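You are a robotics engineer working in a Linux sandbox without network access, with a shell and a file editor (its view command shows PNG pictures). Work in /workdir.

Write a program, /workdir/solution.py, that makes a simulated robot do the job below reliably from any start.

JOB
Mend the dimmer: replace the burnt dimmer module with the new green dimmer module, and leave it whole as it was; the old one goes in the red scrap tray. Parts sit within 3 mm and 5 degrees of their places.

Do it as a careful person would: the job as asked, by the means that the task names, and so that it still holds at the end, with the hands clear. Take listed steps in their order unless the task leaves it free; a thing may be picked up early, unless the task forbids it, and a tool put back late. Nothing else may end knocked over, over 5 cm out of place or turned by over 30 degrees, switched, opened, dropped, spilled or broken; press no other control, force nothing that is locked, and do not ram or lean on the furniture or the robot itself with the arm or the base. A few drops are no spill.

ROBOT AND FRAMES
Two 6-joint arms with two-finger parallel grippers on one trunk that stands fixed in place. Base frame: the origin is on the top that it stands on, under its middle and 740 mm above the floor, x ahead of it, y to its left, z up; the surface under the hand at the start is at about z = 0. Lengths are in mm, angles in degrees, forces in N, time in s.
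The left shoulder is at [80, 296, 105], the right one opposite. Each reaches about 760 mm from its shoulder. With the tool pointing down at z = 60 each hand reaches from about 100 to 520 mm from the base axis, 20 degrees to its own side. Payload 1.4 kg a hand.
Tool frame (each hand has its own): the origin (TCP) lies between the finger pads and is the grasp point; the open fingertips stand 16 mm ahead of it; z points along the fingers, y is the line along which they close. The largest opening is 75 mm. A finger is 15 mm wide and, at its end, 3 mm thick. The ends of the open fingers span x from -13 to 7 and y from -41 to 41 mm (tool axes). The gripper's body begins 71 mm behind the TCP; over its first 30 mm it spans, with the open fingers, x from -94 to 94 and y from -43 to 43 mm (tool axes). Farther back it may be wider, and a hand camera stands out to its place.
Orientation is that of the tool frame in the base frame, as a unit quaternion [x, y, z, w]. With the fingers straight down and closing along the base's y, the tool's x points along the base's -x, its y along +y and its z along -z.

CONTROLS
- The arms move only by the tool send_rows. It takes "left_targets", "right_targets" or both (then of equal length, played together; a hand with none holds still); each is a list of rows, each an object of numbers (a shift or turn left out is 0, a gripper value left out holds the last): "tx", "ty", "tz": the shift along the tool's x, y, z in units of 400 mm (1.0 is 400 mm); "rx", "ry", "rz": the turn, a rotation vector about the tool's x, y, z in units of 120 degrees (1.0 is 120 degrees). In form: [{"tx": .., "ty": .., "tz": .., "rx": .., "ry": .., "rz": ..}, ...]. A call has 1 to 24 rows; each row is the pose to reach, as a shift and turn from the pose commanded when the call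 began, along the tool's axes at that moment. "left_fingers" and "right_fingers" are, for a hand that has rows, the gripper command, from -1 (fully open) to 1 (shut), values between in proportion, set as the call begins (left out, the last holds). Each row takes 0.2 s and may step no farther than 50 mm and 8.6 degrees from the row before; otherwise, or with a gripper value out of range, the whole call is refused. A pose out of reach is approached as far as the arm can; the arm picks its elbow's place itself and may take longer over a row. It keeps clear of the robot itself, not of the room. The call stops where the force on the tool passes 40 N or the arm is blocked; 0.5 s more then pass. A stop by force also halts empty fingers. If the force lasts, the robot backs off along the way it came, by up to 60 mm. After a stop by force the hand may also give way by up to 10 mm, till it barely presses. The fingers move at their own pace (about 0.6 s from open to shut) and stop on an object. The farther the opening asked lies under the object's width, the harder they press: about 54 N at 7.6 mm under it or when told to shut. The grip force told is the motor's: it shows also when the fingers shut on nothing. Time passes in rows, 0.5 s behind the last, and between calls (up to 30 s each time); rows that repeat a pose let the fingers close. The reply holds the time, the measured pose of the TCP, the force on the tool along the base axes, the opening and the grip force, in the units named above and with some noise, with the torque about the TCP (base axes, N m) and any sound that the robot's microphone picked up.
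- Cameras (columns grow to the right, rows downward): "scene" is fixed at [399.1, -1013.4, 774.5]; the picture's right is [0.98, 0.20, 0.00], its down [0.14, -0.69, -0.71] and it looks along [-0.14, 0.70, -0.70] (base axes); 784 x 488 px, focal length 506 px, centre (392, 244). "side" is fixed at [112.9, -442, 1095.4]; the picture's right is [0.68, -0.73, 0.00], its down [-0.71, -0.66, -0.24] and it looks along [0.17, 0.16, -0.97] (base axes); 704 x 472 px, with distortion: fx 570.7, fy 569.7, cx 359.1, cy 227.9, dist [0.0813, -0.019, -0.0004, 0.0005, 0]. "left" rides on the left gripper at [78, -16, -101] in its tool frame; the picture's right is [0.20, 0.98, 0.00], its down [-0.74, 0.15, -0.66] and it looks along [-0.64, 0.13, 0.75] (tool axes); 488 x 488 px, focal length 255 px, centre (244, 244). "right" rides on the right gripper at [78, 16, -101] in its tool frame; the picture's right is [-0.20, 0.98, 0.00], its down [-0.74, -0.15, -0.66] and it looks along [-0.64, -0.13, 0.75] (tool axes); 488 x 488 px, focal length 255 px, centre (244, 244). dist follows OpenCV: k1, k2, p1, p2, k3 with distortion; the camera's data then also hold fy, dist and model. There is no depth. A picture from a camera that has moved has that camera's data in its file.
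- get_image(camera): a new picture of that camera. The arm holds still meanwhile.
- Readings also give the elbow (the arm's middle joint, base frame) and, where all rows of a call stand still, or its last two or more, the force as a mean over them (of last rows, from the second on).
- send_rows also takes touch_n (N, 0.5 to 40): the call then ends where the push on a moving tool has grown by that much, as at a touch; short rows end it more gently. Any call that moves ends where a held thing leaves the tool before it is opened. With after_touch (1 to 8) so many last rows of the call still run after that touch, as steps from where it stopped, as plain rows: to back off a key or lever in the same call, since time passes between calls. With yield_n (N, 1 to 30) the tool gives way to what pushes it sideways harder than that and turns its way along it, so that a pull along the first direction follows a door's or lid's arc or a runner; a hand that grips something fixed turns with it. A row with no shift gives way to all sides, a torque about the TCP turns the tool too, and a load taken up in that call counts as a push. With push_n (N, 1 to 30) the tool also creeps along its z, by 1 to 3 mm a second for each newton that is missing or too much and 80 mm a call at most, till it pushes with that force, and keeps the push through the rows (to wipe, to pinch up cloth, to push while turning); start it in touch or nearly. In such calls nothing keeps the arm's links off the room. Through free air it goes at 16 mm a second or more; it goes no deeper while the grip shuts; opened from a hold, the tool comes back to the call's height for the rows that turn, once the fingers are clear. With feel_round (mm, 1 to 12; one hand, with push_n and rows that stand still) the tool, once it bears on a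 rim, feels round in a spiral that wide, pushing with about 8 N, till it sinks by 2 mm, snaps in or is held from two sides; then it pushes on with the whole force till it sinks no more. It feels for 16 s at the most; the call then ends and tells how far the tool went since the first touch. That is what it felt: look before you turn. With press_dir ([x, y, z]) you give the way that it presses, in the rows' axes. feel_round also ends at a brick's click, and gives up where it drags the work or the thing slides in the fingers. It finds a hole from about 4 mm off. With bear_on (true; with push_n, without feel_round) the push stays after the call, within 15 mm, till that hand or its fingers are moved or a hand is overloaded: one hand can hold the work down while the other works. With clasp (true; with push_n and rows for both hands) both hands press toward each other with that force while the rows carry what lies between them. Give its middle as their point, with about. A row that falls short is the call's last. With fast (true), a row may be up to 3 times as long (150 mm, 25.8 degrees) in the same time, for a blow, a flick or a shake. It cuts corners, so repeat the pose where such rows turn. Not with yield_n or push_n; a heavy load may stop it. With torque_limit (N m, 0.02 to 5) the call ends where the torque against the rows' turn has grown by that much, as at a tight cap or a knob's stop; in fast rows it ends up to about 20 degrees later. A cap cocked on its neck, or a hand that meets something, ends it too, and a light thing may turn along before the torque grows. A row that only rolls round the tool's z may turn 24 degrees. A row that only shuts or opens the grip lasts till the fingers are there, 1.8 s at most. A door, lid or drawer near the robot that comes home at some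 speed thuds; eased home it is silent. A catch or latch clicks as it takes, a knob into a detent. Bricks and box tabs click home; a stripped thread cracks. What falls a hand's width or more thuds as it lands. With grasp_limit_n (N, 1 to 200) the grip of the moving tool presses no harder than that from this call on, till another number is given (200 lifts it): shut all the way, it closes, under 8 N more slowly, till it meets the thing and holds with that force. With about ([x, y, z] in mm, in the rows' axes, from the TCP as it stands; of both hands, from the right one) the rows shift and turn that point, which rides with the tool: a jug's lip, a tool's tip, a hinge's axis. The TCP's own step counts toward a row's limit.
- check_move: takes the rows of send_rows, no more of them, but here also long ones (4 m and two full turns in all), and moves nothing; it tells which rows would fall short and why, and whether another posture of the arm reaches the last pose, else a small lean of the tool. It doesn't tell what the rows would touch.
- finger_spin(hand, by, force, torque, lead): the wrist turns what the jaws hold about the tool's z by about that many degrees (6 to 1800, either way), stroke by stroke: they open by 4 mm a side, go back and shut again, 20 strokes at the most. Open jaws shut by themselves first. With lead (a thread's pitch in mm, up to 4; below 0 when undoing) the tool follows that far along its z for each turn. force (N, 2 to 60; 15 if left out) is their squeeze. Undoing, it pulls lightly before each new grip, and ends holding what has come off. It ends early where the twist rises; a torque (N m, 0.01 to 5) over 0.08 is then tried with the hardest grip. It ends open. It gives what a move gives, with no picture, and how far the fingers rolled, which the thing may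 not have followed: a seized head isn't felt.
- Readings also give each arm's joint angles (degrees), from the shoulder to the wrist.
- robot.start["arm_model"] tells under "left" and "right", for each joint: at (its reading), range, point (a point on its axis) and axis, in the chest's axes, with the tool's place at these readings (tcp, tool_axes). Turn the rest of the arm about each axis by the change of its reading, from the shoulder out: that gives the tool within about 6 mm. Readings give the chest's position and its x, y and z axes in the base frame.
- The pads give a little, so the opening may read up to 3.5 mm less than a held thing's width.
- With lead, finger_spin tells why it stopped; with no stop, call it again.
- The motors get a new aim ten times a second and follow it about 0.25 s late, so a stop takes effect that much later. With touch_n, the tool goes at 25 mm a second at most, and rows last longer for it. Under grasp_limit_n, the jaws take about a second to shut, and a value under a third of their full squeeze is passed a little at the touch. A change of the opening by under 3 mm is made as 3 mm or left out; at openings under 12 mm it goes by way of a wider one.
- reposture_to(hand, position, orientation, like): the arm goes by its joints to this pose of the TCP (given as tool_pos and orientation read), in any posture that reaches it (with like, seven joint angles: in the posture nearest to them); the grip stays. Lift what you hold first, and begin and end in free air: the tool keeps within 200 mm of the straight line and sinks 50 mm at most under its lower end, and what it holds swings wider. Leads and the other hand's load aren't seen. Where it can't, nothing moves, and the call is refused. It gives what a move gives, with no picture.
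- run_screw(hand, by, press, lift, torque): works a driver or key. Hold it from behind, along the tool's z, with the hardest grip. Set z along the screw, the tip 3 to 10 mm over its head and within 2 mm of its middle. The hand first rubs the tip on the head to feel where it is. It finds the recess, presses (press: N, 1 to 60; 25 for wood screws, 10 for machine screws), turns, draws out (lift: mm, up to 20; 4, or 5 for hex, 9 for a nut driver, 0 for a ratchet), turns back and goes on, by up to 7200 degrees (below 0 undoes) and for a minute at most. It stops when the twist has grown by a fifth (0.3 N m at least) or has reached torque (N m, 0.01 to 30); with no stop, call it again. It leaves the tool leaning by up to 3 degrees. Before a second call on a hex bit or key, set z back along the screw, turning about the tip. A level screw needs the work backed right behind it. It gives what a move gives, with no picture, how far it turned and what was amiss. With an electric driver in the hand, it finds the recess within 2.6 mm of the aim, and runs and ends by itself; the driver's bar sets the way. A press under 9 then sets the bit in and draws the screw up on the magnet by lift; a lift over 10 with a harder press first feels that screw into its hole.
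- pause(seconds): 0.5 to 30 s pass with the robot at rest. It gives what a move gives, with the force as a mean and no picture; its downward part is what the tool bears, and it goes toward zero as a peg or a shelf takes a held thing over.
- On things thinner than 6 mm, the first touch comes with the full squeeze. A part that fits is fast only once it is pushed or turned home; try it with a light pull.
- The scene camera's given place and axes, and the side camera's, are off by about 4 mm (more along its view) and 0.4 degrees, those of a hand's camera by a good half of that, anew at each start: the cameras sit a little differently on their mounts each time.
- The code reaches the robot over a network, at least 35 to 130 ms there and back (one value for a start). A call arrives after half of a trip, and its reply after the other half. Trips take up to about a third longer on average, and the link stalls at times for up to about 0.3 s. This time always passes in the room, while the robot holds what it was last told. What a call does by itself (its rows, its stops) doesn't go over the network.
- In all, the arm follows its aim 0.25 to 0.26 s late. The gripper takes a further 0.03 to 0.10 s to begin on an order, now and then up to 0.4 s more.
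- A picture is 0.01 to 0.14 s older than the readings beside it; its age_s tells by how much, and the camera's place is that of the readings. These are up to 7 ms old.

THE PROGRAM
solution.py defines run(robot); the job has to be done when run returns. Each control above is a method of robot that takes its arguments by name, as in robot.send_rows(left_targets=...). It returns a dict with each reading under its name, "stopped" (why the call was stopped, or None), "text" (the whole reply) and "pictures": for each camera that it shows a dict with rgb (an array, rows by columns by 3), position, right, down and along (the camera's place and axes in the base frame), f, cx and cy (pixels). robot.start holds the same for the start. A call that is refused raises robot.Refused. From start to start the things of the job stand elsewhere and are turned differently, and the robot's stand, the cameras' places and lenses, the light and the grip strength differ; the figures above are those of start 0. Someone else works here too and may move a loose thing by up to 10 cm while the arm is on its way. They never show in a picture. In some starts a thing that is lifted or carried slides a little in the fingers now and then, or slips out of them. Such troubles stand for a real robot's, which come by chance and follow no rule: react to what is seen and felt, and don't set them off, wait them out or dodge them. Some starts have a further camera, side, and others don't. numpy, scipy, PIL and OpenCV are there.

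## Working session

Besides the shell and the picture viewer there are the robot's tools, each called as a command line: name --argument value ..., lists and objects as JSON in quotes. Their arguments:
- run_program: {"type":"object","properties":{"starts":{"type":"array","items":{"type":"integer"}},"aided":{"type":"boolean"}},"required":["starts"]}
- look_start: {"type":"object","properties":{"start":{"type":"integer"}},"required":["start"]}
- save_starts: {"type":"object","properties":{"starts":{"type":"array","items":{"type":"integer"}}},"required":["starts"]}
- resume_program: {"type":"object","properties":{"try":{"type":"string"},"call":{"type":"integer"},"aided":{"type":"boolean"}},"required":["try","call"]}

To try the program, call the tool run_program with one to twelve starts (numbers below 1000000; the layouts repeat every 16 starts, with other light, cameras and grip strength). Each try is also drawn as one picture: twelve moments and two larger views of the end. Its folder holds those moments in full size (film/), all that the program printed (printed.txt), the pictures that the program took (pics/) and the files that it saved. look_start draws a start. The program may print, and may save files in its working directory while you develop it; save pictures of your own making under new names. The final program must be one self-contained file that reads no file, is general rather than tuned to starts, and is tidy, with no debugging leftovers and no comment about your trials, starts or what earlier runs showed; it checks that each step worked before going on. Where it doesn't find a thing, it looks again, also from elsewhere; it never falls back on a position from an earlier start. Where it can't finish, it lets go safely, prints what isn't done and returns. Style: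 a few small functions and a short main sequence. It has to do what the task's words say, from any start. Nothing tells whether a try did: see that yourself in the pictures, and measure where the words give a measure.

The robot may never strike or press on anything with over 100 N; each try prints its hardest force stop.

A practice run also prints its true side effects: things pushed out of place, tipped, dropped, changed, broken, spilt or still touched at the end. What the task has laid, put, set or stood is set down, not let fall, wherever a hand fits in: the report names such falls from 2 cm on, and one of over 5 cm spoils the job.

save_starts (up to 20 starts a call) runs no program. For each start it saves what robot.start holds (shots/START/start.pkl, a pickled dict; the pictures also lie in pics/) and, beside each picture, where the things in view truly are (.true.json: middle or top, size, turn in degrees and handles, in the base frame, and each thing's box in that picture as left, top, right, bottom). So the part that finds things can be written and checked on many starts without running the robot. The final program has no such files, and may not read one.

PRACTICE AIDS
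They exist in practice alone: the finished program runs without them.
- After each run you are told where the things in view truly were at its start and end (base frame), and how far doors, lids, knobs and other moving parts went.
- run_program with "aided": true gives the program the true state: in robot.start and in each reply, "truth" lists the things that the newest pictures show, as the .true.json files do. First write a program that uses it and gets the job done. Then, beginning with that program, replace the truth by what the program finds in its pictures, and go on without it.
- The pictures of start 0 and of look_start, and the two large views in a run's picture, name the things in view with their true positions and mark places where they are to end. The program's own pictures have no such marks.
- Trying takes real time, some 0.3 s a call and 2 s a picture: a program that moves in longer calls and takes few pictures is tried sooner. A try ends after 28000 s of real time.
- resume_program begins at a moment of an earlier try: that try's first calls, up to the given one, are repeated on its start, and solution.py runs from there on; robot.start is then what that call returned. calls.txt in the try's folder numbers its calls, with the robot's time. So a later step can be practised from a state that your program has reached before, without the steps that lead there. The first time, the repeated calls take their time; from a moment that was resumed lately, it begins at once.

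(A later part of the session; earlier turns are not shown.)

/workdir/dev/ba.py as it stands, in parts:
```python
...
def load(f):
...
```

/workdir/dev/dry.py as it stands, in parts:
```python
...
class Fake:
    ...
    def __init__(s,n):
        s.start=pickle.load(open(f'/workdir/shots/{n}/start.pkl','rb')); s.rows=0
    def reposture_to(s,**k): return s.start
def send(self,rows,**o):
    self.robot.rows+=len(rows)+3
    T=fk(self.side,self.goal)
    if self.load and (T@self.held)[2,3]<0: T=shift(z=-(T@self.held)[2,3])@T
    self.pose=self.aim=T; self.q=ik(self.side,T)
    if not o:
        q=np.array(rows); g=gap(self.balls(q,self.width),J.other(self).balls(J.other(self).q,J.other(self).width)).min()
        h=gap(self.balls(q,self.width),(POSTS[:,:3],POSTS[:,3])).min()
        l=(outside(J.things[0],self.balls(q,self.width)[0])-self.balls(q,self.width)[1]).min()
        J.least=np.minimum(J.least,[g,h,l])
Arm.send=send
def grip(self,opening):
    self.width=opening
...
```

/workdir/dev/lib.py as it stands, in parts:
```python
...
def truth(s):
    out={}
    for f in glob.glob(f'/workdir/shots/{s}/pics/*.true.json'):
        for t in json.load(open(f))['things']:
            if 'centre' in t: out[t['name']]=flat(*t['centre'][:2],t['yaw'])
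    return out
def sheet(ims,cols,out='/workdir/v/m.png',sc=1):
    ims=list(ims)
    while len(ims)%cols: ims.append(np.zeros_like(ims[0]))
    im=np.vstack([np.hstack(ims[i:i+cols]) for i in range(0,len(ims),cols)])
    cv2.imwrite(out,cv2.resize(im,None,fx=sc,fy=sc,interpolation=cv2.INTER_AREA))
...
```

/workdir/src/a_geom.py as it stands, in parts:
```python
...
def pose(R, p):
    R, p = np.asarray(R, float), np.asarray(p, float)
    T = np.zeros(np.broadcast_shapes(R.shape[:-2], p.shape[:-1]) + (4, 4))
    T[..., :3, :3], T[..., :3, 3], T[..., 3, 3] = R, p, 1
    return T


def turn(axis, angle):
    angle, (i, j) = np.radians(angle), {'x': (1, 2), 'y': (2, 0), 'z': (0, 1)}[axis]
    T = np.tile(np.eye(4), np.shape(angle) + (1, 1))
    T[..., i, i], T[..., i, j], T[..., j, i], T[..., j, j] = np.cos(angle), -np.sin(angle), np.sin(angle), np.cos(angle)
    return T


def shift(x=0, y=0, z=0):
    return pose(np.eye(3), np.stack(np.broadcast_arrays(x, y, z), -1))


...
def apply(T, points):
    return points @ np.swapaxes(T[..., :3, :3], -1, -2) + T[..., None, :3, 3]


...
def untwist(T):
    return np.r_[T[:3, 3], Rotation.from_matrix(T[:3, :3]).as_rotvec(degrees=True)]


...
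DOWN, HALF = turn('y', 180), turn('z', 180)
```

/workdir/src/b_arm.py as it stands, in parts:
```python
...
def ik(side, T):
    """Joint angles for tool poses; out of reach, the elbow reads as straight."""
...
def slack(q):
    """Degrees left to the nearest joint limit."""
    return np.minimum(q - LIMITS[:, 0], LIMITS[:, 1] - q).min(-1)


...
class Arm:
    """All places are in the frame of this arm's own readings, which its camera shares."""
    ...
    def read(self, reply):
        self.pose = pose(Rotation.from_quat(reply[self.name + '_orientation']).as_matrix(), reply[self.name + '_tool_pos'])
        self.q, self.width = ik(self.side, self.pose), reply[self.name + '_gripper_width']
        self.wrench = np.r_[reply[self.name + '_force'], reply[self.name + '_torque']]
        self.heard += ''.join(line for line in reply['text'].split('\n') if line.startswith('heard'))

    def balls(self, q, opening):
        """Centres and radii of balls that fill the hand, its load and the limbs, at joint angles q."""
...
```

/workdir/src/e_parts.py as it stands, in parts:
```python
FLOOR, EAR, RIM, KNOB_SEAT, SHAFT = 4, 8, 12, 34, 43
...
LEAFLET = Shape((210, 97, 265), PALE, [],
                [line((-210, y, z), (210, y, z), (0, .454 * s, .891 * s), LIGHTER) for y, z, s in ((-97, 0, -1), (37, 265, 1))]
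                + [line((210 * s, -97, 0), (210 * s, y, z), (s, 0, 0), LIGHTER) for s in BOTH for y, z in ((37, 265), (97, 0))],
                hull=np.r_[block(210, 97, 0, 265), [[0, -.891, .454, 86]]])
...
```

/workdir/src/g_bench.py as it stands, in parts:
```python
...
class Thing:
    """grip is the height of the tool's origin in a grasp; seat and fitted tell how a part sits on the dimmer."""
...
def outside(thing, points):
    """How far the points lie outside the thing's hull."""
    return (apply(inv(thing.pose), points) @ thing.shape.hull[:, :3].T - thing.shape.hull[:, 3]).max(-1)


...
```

```bash
cd /workdir; python - <<'E'
p='dev/dry.py'; s=open(p).read()
s=s.replace("        J.least=np.minimum(J.least,[g,h,l])","""        J.least=np.minimum(J.least,[g,h,l])
        if min(g,h,l)<0:
            import traceback; print('   HIT',self.name,np.round([g,h,l]),[f.name for f in traceback.extract_stack()][3:-1],T[:3,3])""")
open(p,'w').write(s)
E
python dev/dry.py 2 3 4 9 11 | cut -c1-250; python - <<'E'
exec(open('/workdir/dev/lib.py').read())
ims=[cv2.imread(f'/workdir/shots/{n}/pics/000_{c}.png') for n in (4,2) for c in ('scene','side')]
sheet([cv2.resize(i,(784,488)) for i in ims],2)
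E
```

```text
== layout 2
   HIT right [447.  55. -44.] ['survey', 'run'] [ 325.74 -243.91  262.08]
    choose dimmer [(40, 'left')]
    station [(2, array([284., 252., -55.]), 'right')]
    station [(17, array([300., 150.,  40.]), 'right'), (19, array([ 300.,  300., -120.]), 'right'), (6, array([ 270., -300.,  -60.]), 'left'), (5, array([ 210.,    0., -140.]), 'left')]
    choose dimmer [(18, 'left')]
    choose knob [(-66, 'left'), (38, 'left')]
    park knob 147.34 [240. 390.   0.   0.   0. -45.]
    choose cover [(-71, 'left'), (32, 'left')]
    park cover 144.05 [ 300.  510.    0.   -0.   -0. -135.]
    choose burnt module [(-72, 'left'), (-29, 'left'), (-2, 'left'), (1, 'left'), (-18, 'left')]
   HIT left [ -3.  58. 231.] ['scrap', 'bring', 'take', 'take', 'descend', 'glide', 'run'] [300.   300.    57.75]
   HIT left [ -2.  58. 225.] ['scrap', 'bring', 'take', 'take', 'glide', 'run'] [300.   300.    66.75]
    choose new module [(2, 'left'), (-51, 'right')]
   HIT left [162.  -0. 125.] ['put_on', 'bring', 'take', 'take', 'descend', 'glide', 'run'] [100.  54.  26.]
    choose cover [(32, 'left')]
    choose knob [(19, 'left'), (37, 'left')]
    choose dimmer [(21, 'left'), (-17, 'left')]
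   rows 1387 sim s 277.40000000000003 cpu 1.9 least arm/post/leaflet [ -2.99  -0.16 -43.85]
== layout 3
   HIT left [377.  55.  -2.] ['survey', 'run'] [325.85 244.42 262.08]
    choose dimmer [(29, 'right'), (34, 'right')]
    station [(19, array([ 238., -284., -100.]), 'left'), (2, array([ 238., -284., -100.]), 'left')]
    choose knob [(29, 'right'), (-70, 'right')]
    park knob 148.55 [ 360. -300.    0.   -0.   -0.  -90.]
    choose cover [(32, 'right'), (-71, 'right')]
    park cover 146.49 [ 330. -420.    0.   -0.   -0.  -90.]
    choose burnt module [(-29, 'right'), (-72, 'right'), (-56, 'right'), (-57, 'right'), (-47, 'right'), (-66, 'right')]
    choose new module [(30, 'right')]
    choose cover [(32, 'right'), (17, 'right')]
    choose knob [(32, 'right'), (26, 'right')]
   rows 1090 sim s 218.0 cpu 0.9 least arm/post/leaflet [13.9  54.07 -1.81]
== layout 4
   HIT right [456.  55. -26.] ['survey', 'run'] [ 331.59 -297.63  262.08]
    choose dimmer [(31, 'left'), (40, 'left')]
    station [(6, array([ 275.,  187., -143.]), 'right'), (17, array([ 275.,  187., -143.]), 'right')]
    choose knob [(-63, 'left'), (36, 'left')]
    park knob 148.24 [ 210.  300.    0.   -0.   -0. -135.]
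    choose cover [(3, 'left'), (28, 'left')]
    park cover 145.12 [ 360.  360.    0.   -0.   -0. -135.]
    choose burnt module [(-56, 'left'), (-32, 'left'), (-70, 'left')]
trouble: no place for the burnt module
trouble: no place for the burnt module
trouble: no place for the burnt module
trouble: no place for the burnt module
trouble: no place for the burnt module
not done: put the burnt module in the tray, fit the new module, fit the cover, fit the knob, put the dimmer back
    park burnt module 153.98 [ 210.  540.    0.   -0.   -0. -135.]
   rows 658 sim s 131.6 cpu 1.3 least arm/post/leaflet [ 17.54  55.37 -26.43]
== layout 9
    choose dimmer [(13, 'left'), (40, 'right'), (40, 'right')]
    station [(8, array([207., -42., -50.]), 'left'), (2, array([207., -42., -50.]), 'left')]
    station [(18, array([240.,  30.,  20.]), 'right'), (15, array([ 240.,    0., -160.]), 'right'), (20, array([270., -30., -40.]), 'left'), (15, array([270.,   0., 160.]), 'left')]
    choose dimmer [(3, 'left'), (35, 'right'), (35, 'right')]
    choose knob [(38, 'right'), (-66, 'right')]
    park knob 147.2 [ 240. -180.    0.    0.    0.  -45.]
    choose cover [(33, 'right'), (-71, 'right')]
    park cover 134.64 [ -30. -150.    0.    0.    0.  180.]
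    choose burnt module [(-29, 'right'), (-72, 'right'), (-54, 'right'), (-57, 'right'), (-11, 'right'), (-11, 'right'), (-80, 'right'), (-67, 'right')]
   HIT right [ -3.  69. 100.] ['scrap', 'bring', 'take', 'take', 'descend', 'glide', 'run'] [270.   -30.    57.75]
   HIT right [-3. 69. 91.] ['scrap', 'bring', 'take', 'take', 'glide', 'run'] [270.   -30.    66.75]
    choose new module [(38, 'right'), (38, 'right')]
    choose cover [(-71, 'left'), (38, 'right'), (27, 'right')]
    choose knob [(38, 'right'), (37, 'right')]
    choose dimmer [(3, 'left'), (38, 'right'), (38, 'right')]
   rows 1456 sim s 291.2 cpu 2.9 least arm/post/leaflet [-3.19 29.44 22.26]
== layout 11
   HIT left [455.  55. -18.] ['survey', 'run'] [331.6  300.4  262.08]
    choose dimmer [(16, 'right'), (36, 'right')]
    station [(7, array([ 372., -249., -109.]), 'left'), (2, array([ 372., -249., -109.]), 'left')]
    station [(2, array([180., 210.,  60.]), 'right'), (6, array([ 240.,  270., -120.]), 'right'), (19, array([ 300., -300.,  -60.]), 'left'), (15, array([ 300., -360.,  100.]), 'left')]
    choose dimmer [(16, 'right'), (18, 'right')]
    choose knob [(38, 'right'), (-66, 'right')]
    park knob 147.34 [ 240. -390.    0.   -0.   -0. -135.]
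    choose cover [(32, 'right'), (-71, 'right')]
    park cover 144.05 [ 300. -510.    0.    0.    0.  -45.]
    choose burnt module [(6, 'right'), (-12, 'right'), (-2, 'right'), (-59, 'right'), (-78, 'right')]
trouble: the new module is not where it was expected
    choose new module [(26, 'right')]
    choose cover [(32, 'right')]
    choose knob [(37, 'right'), (19, 'right')]
    choose dimmer [(19, 'right'), (21, 'right')]
   rows 1358 sim s 271.6 cpu 1.8 least arm/post/leaflet [ 10.34  26.07 -18.25]
```

View /workdir/v/m.png

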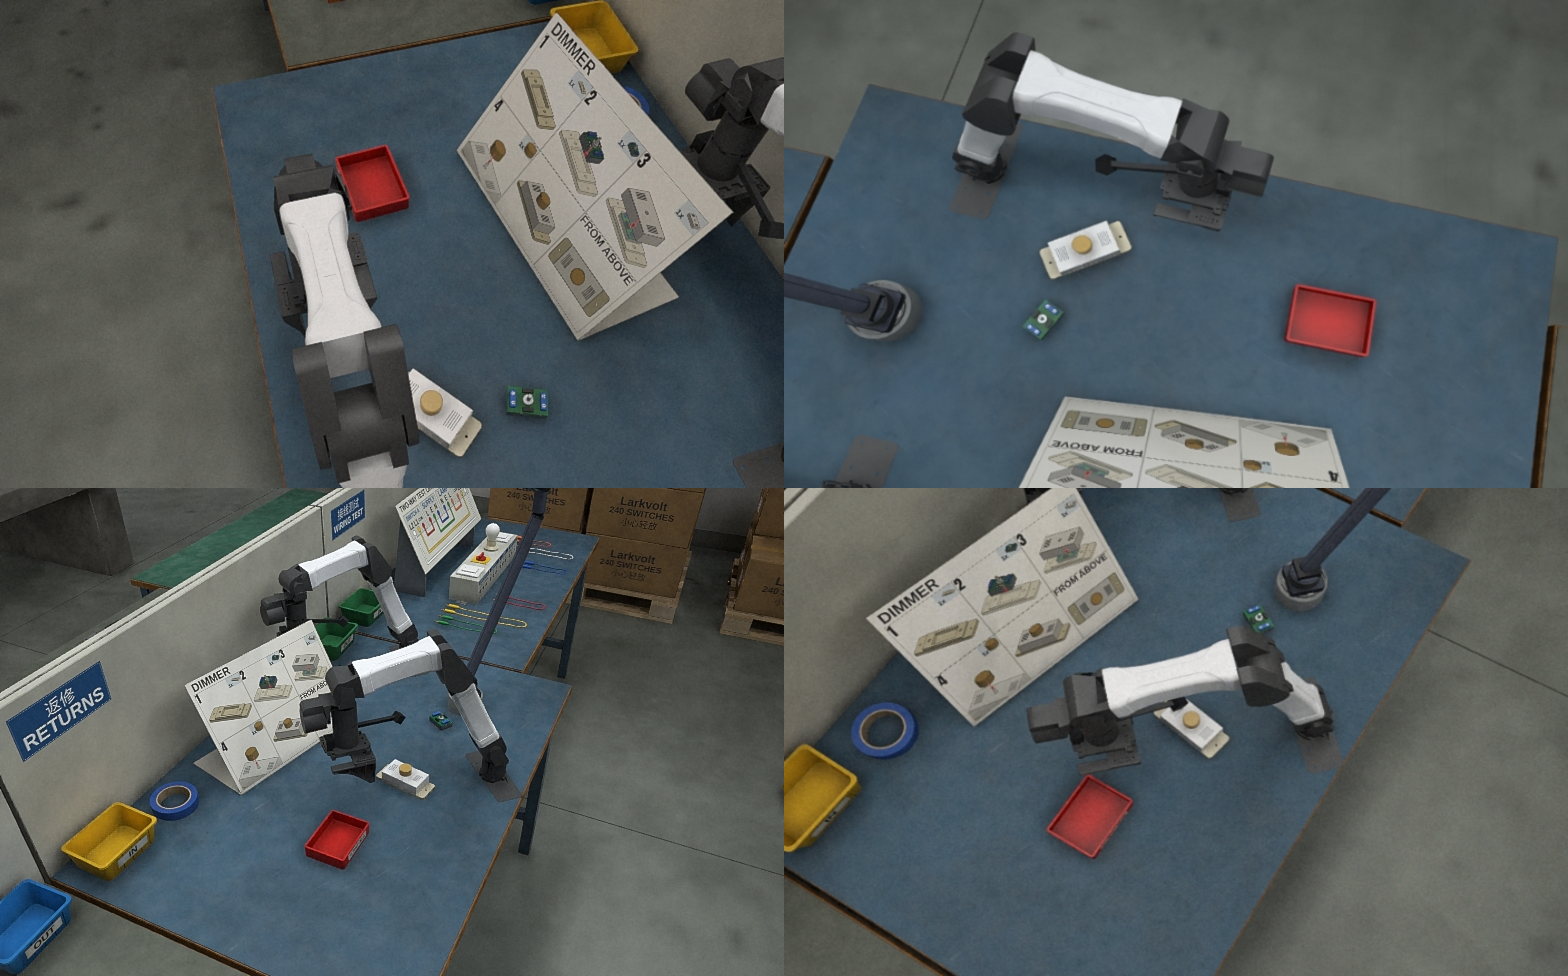

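```bash
cd /workdir; python - <<'E'
exec(open('/workdir/dev/lib.py').read())
class R:
    def __init__(s,n): s.start=pickle.load(open(f'/workdir/shots/{n}/start.pkl','rb'))
    def reposture_to(s,**k): return s.start
for n in S:
    r=R(n); leaf=Thing('l',LEAFLET); leaf.pose=truth(n)['leaflet']; out=[]
    for nm in ('left','right'):
        a=Arm(r,nm); c,rad=a.balls(a.q,75); g=outside(leaf,c)-rad
        q=np.linspace(a.q,np.r_[a.q[0],-20,95,65,0,0],20); c2,_=a.balls(q,75); g2=(outside(leaf,c2)-rad)
        out.append((a.pose[:3,3].round(),round(g.min()),g.argmin(),round(g2.min()),np.unravel_index(g2.argmin(),g2.shape)[1], apply(inv(leaf.pose),c2.reshape(-1,3))[g2.argmin()].round()))
    if n<17: print(n,*out[0],'|',*out[1])
E
```

```text
0 [301. 242. 117.] 34 18 34 18 [-264.  -25.  206.] | [ 190. -629.  118.] 431 13 431 13 [ 347. -512.  172.]
1 [397. 294. 116.] 17 12 17 12 [-133.  -47.  170.] | [ 398. -294.  121.] 122 19 122 19 [352.  29. 198.]
2 [398. 295. 119.] 227 12 227 12 [ -67. -281.  174.] | [ 387. -220.  125.] -55 17 -55 17 [173.  62. 202.]
3 [389. 220. 116.] -14 18 -14 18 [-216.   89.  194.] | [ 400. -295.  121.] 175 13 175 13 [  62. -222.  175.]
4 [398. 296. 116.] 318 0 318 0 [  89. -407.  105.] | [ 398. -295.  121.] -25 15 -28 15 [170.  89. 251.]
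5 [397. 294. 115.] 186 18 186 18 [-416.  -47.  193.] | [ 399. -295.  120.] 82 13 82 13 [  71. -119.  174.]
6 [398. 295. 116.] 138 12 138 12 [-228. -183.  170.] | [ 398. -295.  120.] 47 13 47 13 [257. -79. 174.]
7 [397. 295. 116.] 129 12 129 12 [-265. -173.  171.] | [ 388. -220.  122.] 0 18 0 18 [230. -14. 198.]
8 [385. 221. 139.] 0 18 0 18 [-230.   67.  216.] | [ 394. -295.  125.] 165 13 165 13 [  83. -210.  178.]
9 [398. 294. 116.] 63 14 63 14 [-293.  -85.  195.] | [ 397. -294.  122.] 0 13 0 13 [197. -26. 176.]
10 [398. 294. 122.] 96 18 96 18 [-326. -114.  211.] | [ 395. -295.  128.] 72 35 72 35 [214. -69. 290.]
11 [306. 301. 128.] -16 18 -17 18 [-213.   48.  213.] | [ 399. -295.  123.] 207 13 207 13 [ 190. -257.  178.]
12 [399. 294. 115.] 140 12 140 12 [-240. -185.  171.] | [ 399. -295.  121.] 33 35 33 35 [278. -16. 285.]
13 [398. 295. 116.] 206 26 142 26 [-210. -180.  241.] | [ 398. -295.  121.] 604 26 539 26 [-611. -626.  241.]
14 [398. 294. 116.] 82 13 82 13 [-202. -121.  170.] | [ 398. -295.  121.] 193 13 193 13 [ 376. -243.  175.]
15 [306. 295. 128.] 67 18 67 18 [-297.  -38.  206.] | [ 400. -295.  121.] 183 13 183 13 [ 164. -232.  175.]
16 [301. 242. 117.] 33 18 33 18 [-263.  -25.  205.] | [ 190. -629.  118.] 431 13 431 13 [ 347. -512.  172.]
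```

```bash
cd /workdir; python - <<'E'
exec(open('/workdir/dev/lib.py').read())
t=truth(4); T=t['scrap tray']; print(untwist(T))
for lean in (-35,-40,-45,-50,-55,-60):
    out=[]
    for yaw in range(0,360,30):
        g=shift(z=26+.05*abs(lean))@turn('y',lean)@DOWN
        tool=T@shift(z=4)@turn('z',yaw)@g
        s=[round(float(slack(ik(1,shift(z=h)@tool)))) for h in (0,45,78)]
        if s[0]>-2: out.append((yaw,s, ik(1,tool).round()))
    print(lean,out)
E
```

```text
[ 697.  162.    0.   -0.   -0. -178.]
-35 [(90, [-1, -1, -3], array([ -7.,  75.,  14.,  85., -35.,  79.])), (120, [-1, -1, -1], array([ -8.,  75.,  14.,  67., -26.,  44.])), (150, [-1, -1, -1], array([-11.,  74.,  14.,  58., -10.,  14.])), (180, [-1, -1, -1], array([-14.,  74.,  14.,  58.,   9., -13.])), (210, [-1, -1, -1], array([-16.,  74.,  14.,  67.,  25., -42.])), (240, [-1, -1, -2], array([-17.,  75.,  14.,  84.,  34., -77.]))]
-40 [(90, [-1, -1, -3], array([ -6.,  76.,  14.,  84., -40.,  80.])), (120, [-1, -1, -1], array([ -7.,  75.,  14.,  63., -30.,  43.])), (150, [-1, -1, -1], array([-10.,  75.,  14.,  53., -11.,  14.])), (180, [-1, -1, -1], array([-14.,  75.,  14.,  53.,  10., -12.])), (210, [-1, -1, -1], array([-17.,  75.,  14.,  63.,  29., -41.])), (240, [-1, -1, -2], array([-19.,  76.,  14.,  83.,  39., -78.]))]
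-45 [(90, [-1, -1, -2], array([ -5.,  76.,  14.,  83., -45.,  81.])), (120, [-1, -1, -1], array([ -6.,  75.,  14.,  59., -34.,  42.])), (150, [8, -1, -1], array([-10.,  71.,  23.,  43., -13.,  13.])), (180, [10, -1, -1], array([-14.,  70.,  25.,  41.,  11., -12.])), (210, [-1, -1, -1], array([-18.,  75.,  14.,  58.,  33., -40.])), (240, [-1, -1, -1], array([-20.,  76.,  14.,  82.,  44., -78.]))]
-50 [(90, [-1, -1, -2], array([ -4.,  77.,  14.,  83., -50.,  81.])), (120, [-1, -1, -1], array([ -5.,  76.,  14.,  54., -38.,  40.])), (150, [31, 19, -1], array([ -9.,  60.,  46.,  25., -14.,  12.])), (180, [32, 20, -1], array([-15.,  60.,  47.,  24.,  13., -11.])), (210, [-1, -1, -1], array([-19.,  76.,  14.,  53.,  37., -38.])), (240, [-1, -1, -1], array([-21.,  77.,  14.,  81.,  49., -79.]))]
-55 [(90, [-1, -1, -1], array([ -2.,  78.,  14.,  82., -55.,  82.])), (120, [-1, -1, -1], array([ -4.,  77.,  14.,  49., -41.,  38.])), (150, [43, 36, 27], array([ -9.,  56.,  58.,  12., -15.,  11.])), (180, [44, 37, 28], array([-15.,  55.,  59.,  12.,  14., -10.])), (210, [-1, -1, -1], array([-20.,  77.,  14.,  48.,  40., -36.])), (240, [-1, -1, -1], array([-22.,  78.,  14.,  80.,  55., -80.]))]
-60 [(90, [-1, -1, -1], array([ -1.,  79.,  14.,  82., -60.,  83.])), (120, [15, -1, -1], array([ -3.,  71.,  30.,  34., -45.,  35.])), (150, [52, 47, 41], array([ -9.,  53.,  67.,   1., -17.,  10.])), (180, [53, 48, 42], array([-15.,  53.,  68.,   1.,  15.,  -9.])), (210, [20, -1, -1], array([-21.,  68.,  35.,  30.,  44., -33.])), (240, [-1, -1, -1], array([-23.,  78.,  14.,  79.,  60., -80.]))]
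```

```bash
cd /workdir; python - <<'E'
exec(open('/workdir/dev/lib.py').read())
F=np.array([(7,3,16),(-7,3,16),(8,26,-60),(-70,10,-60),(-70,0,-60)],float); F=np.r_[F,F*(1,-1,1)]
pts=np.array([a+(b-a)*t for a in F for b in F for t in np.linspace(0,1,30)])
for lean in (25,32,40):
  for toward in (-45,-30,-15,0,15,30,45):
    out=[]
    for spin in (30,50,70,90,110,130,150):
        T=shift(61,0,EAR)@turn('z',toward)@turn('y',lean)@turn('z',spin)@DOWN@shift(0,0,-16)
        P=apply(T,pts); low=P[P[:,2].argmin()]; P[:,2]-=low[2]-EAR
        m=(abs(P[:,1])<31)&(P[:,2]<36); m2=(abs(P[:,1])<31)&(P[:,2]<60)
        out.append(f'{spin}: {P[m,0].min():.0f}/{P[m2,0].min():.0f} ({low[0]:.0f},{low[1]:.0f},{low[2]:.1f})')
    print(lean,toward,' | '.join(out))
E
```

```text
25 -45 30: 54/54 (66,-4,8.0) | 50: 54/54 (68,-2,8.0) | 70: 54/54 (68,1,8.0) | 90: 54/54 (58,-7,8.0) | 110: 55/55 (60,-7,8.0) | 130: 57/57 (63,-7,8.0) | 150: 57/57 (65,-5,8.0)
25 -30 30: 54/54 (67,-3,8.0) | 50: 54/54 (68,-0,8.0) | 70: 54/54 (68,2,8.0) | 90: 55/55 (60,-7,8.0) | 110: 57/57 (62,-7,8.0) | 130: 57/57 (65,-6,8.0) | 150: 54/53 (66,-4,8.0)
25 -15 30: 54/54 (68,-1,8.0) | 50: 54/54 (68,2,8.0) | 70: 55/55 (67,4,8.0) | 90: 57/57 (62,-7,8.0) | 110: 58/58 (64,-7,8.0) | 130: 56/56 (66,-5,8.0) | 150: 52/48 (67,-3,8.0)
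25 0 30: 54/54 (68,1,8.0) | 50: 55/55 (67,3,8.0) | 70: 56/56 (66,6,8.0) | 90: 58/58 (64,-7,8.0) | 110: 56/56 (66,-6,8.0) | 130: 53/50 (67,-3,8.0) | 150: 50/44 (68,-1,8.0)
25 15 30: 55/55 (67,3,8.0) | 50: 56/56 (66,5,8.0) | 70: 58/58 (64,7,8.0) | 90: 57/57 (65,-6,8.0) | 110: 53/51 (67,-4,8.0) | 130: 49/44 (68,-2,8.0) | 150: 49/41 (68,1,8.0)
25 30 30: 56/56 (66,4,8.0) | 50: 57/57 (65,6,8.0) | 70: 57/57 (62,7,8.0) | 90: 52/52 (67,-5,8.0) | 110: 48/42 (68,-2,8.0) | 130: 47/38 (68,0,8.0) | 150: 47/38 (67,3,8.0)
25 45 30: 57/57 (65,5,8.0) | 50: 57/57 (63,7,8.0) | 70: 52/52 (60,7,8.0) | 90: 45/43 (68,-3,8.0) | 110: 44/33 (68,-1,8.0) | 130: 44/34 (68,2,8.0) | 150: 45/35 (66,4,8.0)
32 -45 30: 54/54 (66,-4,8.0) | 50: 54/54 (68,-2,8.0) | 70: 54/54 (68,1,8.0) | 90: 54/54 (58,-7,8.0) | 110: 55/55 (60,-7,8.0) | 130: 57/57 (63,-7,8.0) | 150: 57/57 (65,-5,8.0)
32 -30 30: 55/55 (67,-2,8.0) | 50: 54/54 (68,0,8.0) | 70: 54/54 (68,3,8.0) | 90: 55/55 (60,-7,8.0) | 110: 57/57 (62,-7,8.0) | 130: 58/58 (64,-6,8.0) | 150: 56/56 (66,-4,8.0)
32 -15 30: 55/55 (67,-1,8.0) | 50: 55/55 (67,2,8.0) | 70: 55/55 (67,4,8.0) | 90: 57/57 (62,-7,8.0) | 110: 58/58 (64,-7,8.0) | 130: 56/56 (66,-5,8.0) | 150: 55/54 (67,-3,8.0)
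32 0 30: 55/55 (67,1,8.0) | 50: 55/55 (67,3,8.0) | 70: 57/57 (65,6,8.0) | 90: 58/58 (64,-7,8.0) | 110: 57/57 (65,-6,8.0) | 130: 55/55 (67,-3,8.0) | 150: 53/51 (67,-1,8.0)
32 15 30: 55/55 (67,3,8.0) | 50: 56/56 (66,5,8.0) | 70: 58/58 (64,7,8.0) | 90: 57/57 (65,-6,8.0) | 110: 55/55 (67,-4,8.0) | 130: 52/50 (67,-2,8.0) | 150: 51/48 (67,1,8.0)
32 30 30: 56/56 (66,4,8.0) | 50: 58/58 (64,6,8.0) | 70: 57/57 (62,7,8.0) | 90: 55/55 (67,-5,8.0) | 110: 50/48 (68,-3,8.0) | 130: 50/44 (68,-0,8.0) | 150: 50/44 (67,2,8.0)
32 45 30: 57/57 (65,5,8.0) | 50: 57/57 (63,7,8.0) | 70: 53/53 (60,7,8.0) | 90: 47/47 (68,-3,8.0) | 110: 46/38 (68,-1,8.0) | 130: 46/38 (68,2,8.0) | 150: 48/40 (66,4,8.0)
40 -45 30: 54/54 (66,-3,8.0) | 50: 55/55 (67,-1,8.0) | 70: 54/54 (68,1,8.0) | 90: 54/54 (58,-7,8.0) | 110: 55/55 (60,-7,8.0) | 130: 57/57 (62,-6,8.0) | 150: 58/58 (64,-5,8.0)
40 -30 30: 55/55 (66,-2,8.0) | 50: 55/55 (67,0,8.0) | 70: 55/55 (67,3,8.0) | 90: 56/56 (59,-7,8.0) | 110: 57/57 (62,-7,8.0) | 130: 58/58 (64,-6,8.0) | 150: 56/56 (66,-4,8.0)
40 -15 30: 55/55 (67,-1,8.0) | 50: 55/55 (67,2,8.0) | 70: 56/56 (66,4,8.0) | 90: 57/57 (61,-7,8.0) | 110: 59/59 (63,-6,8.0) | 130: 57/57 (65,-5,8.0) | 150: 56/56 (66,-2,8.0)
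40 0 30: 55/55 (67,1,8.0) | 50: 56/56 (66,3,8.0) | 70: 57/57 (65,6,8.0) | 90: 59/59 (63,-7,8.0) | 110: 57/57 (65,-6,8.0) | 130: 56/56 (66,-3,8.0) | 150: 55/55 (67,-1,8.0)
40 15 30: 56/56 (66,2,8.0) | 50: 57/57 (65,5,8.0) | 70: 59/59 (63,6,8.0) | 90: 57/57 (65,-6,8.0) | 110: 56/56 (66,-4,8.0) | 130: 55/55 (67,-2,8.0) | 150: 55/54 (67,1,8.0)
40 30 30: 56/56 (66,4,8.0) | 50: 58/58 (64,6,8.0) | 70: 57/57 (62,7,8.0) | 90: 56/56 (66,-5,8.0) | 110: 53/53 (67,-3,8.0) | 130: 53/50 (67,-0,8.0) | 150: 53/50 (66,2,8.0)
40 45 30: 58/58 (64,5,8.0) | 50: 57/57 (62,6,8.0) | 70: 55/55 (60,7,8.0) | 90: 50/50 (68,-3,8.0) | 110: 48/44 (68,-1,8.0) | 130: 49/43 (67,1,8.0) | 150: 50/45 (66,3,8.0)
```

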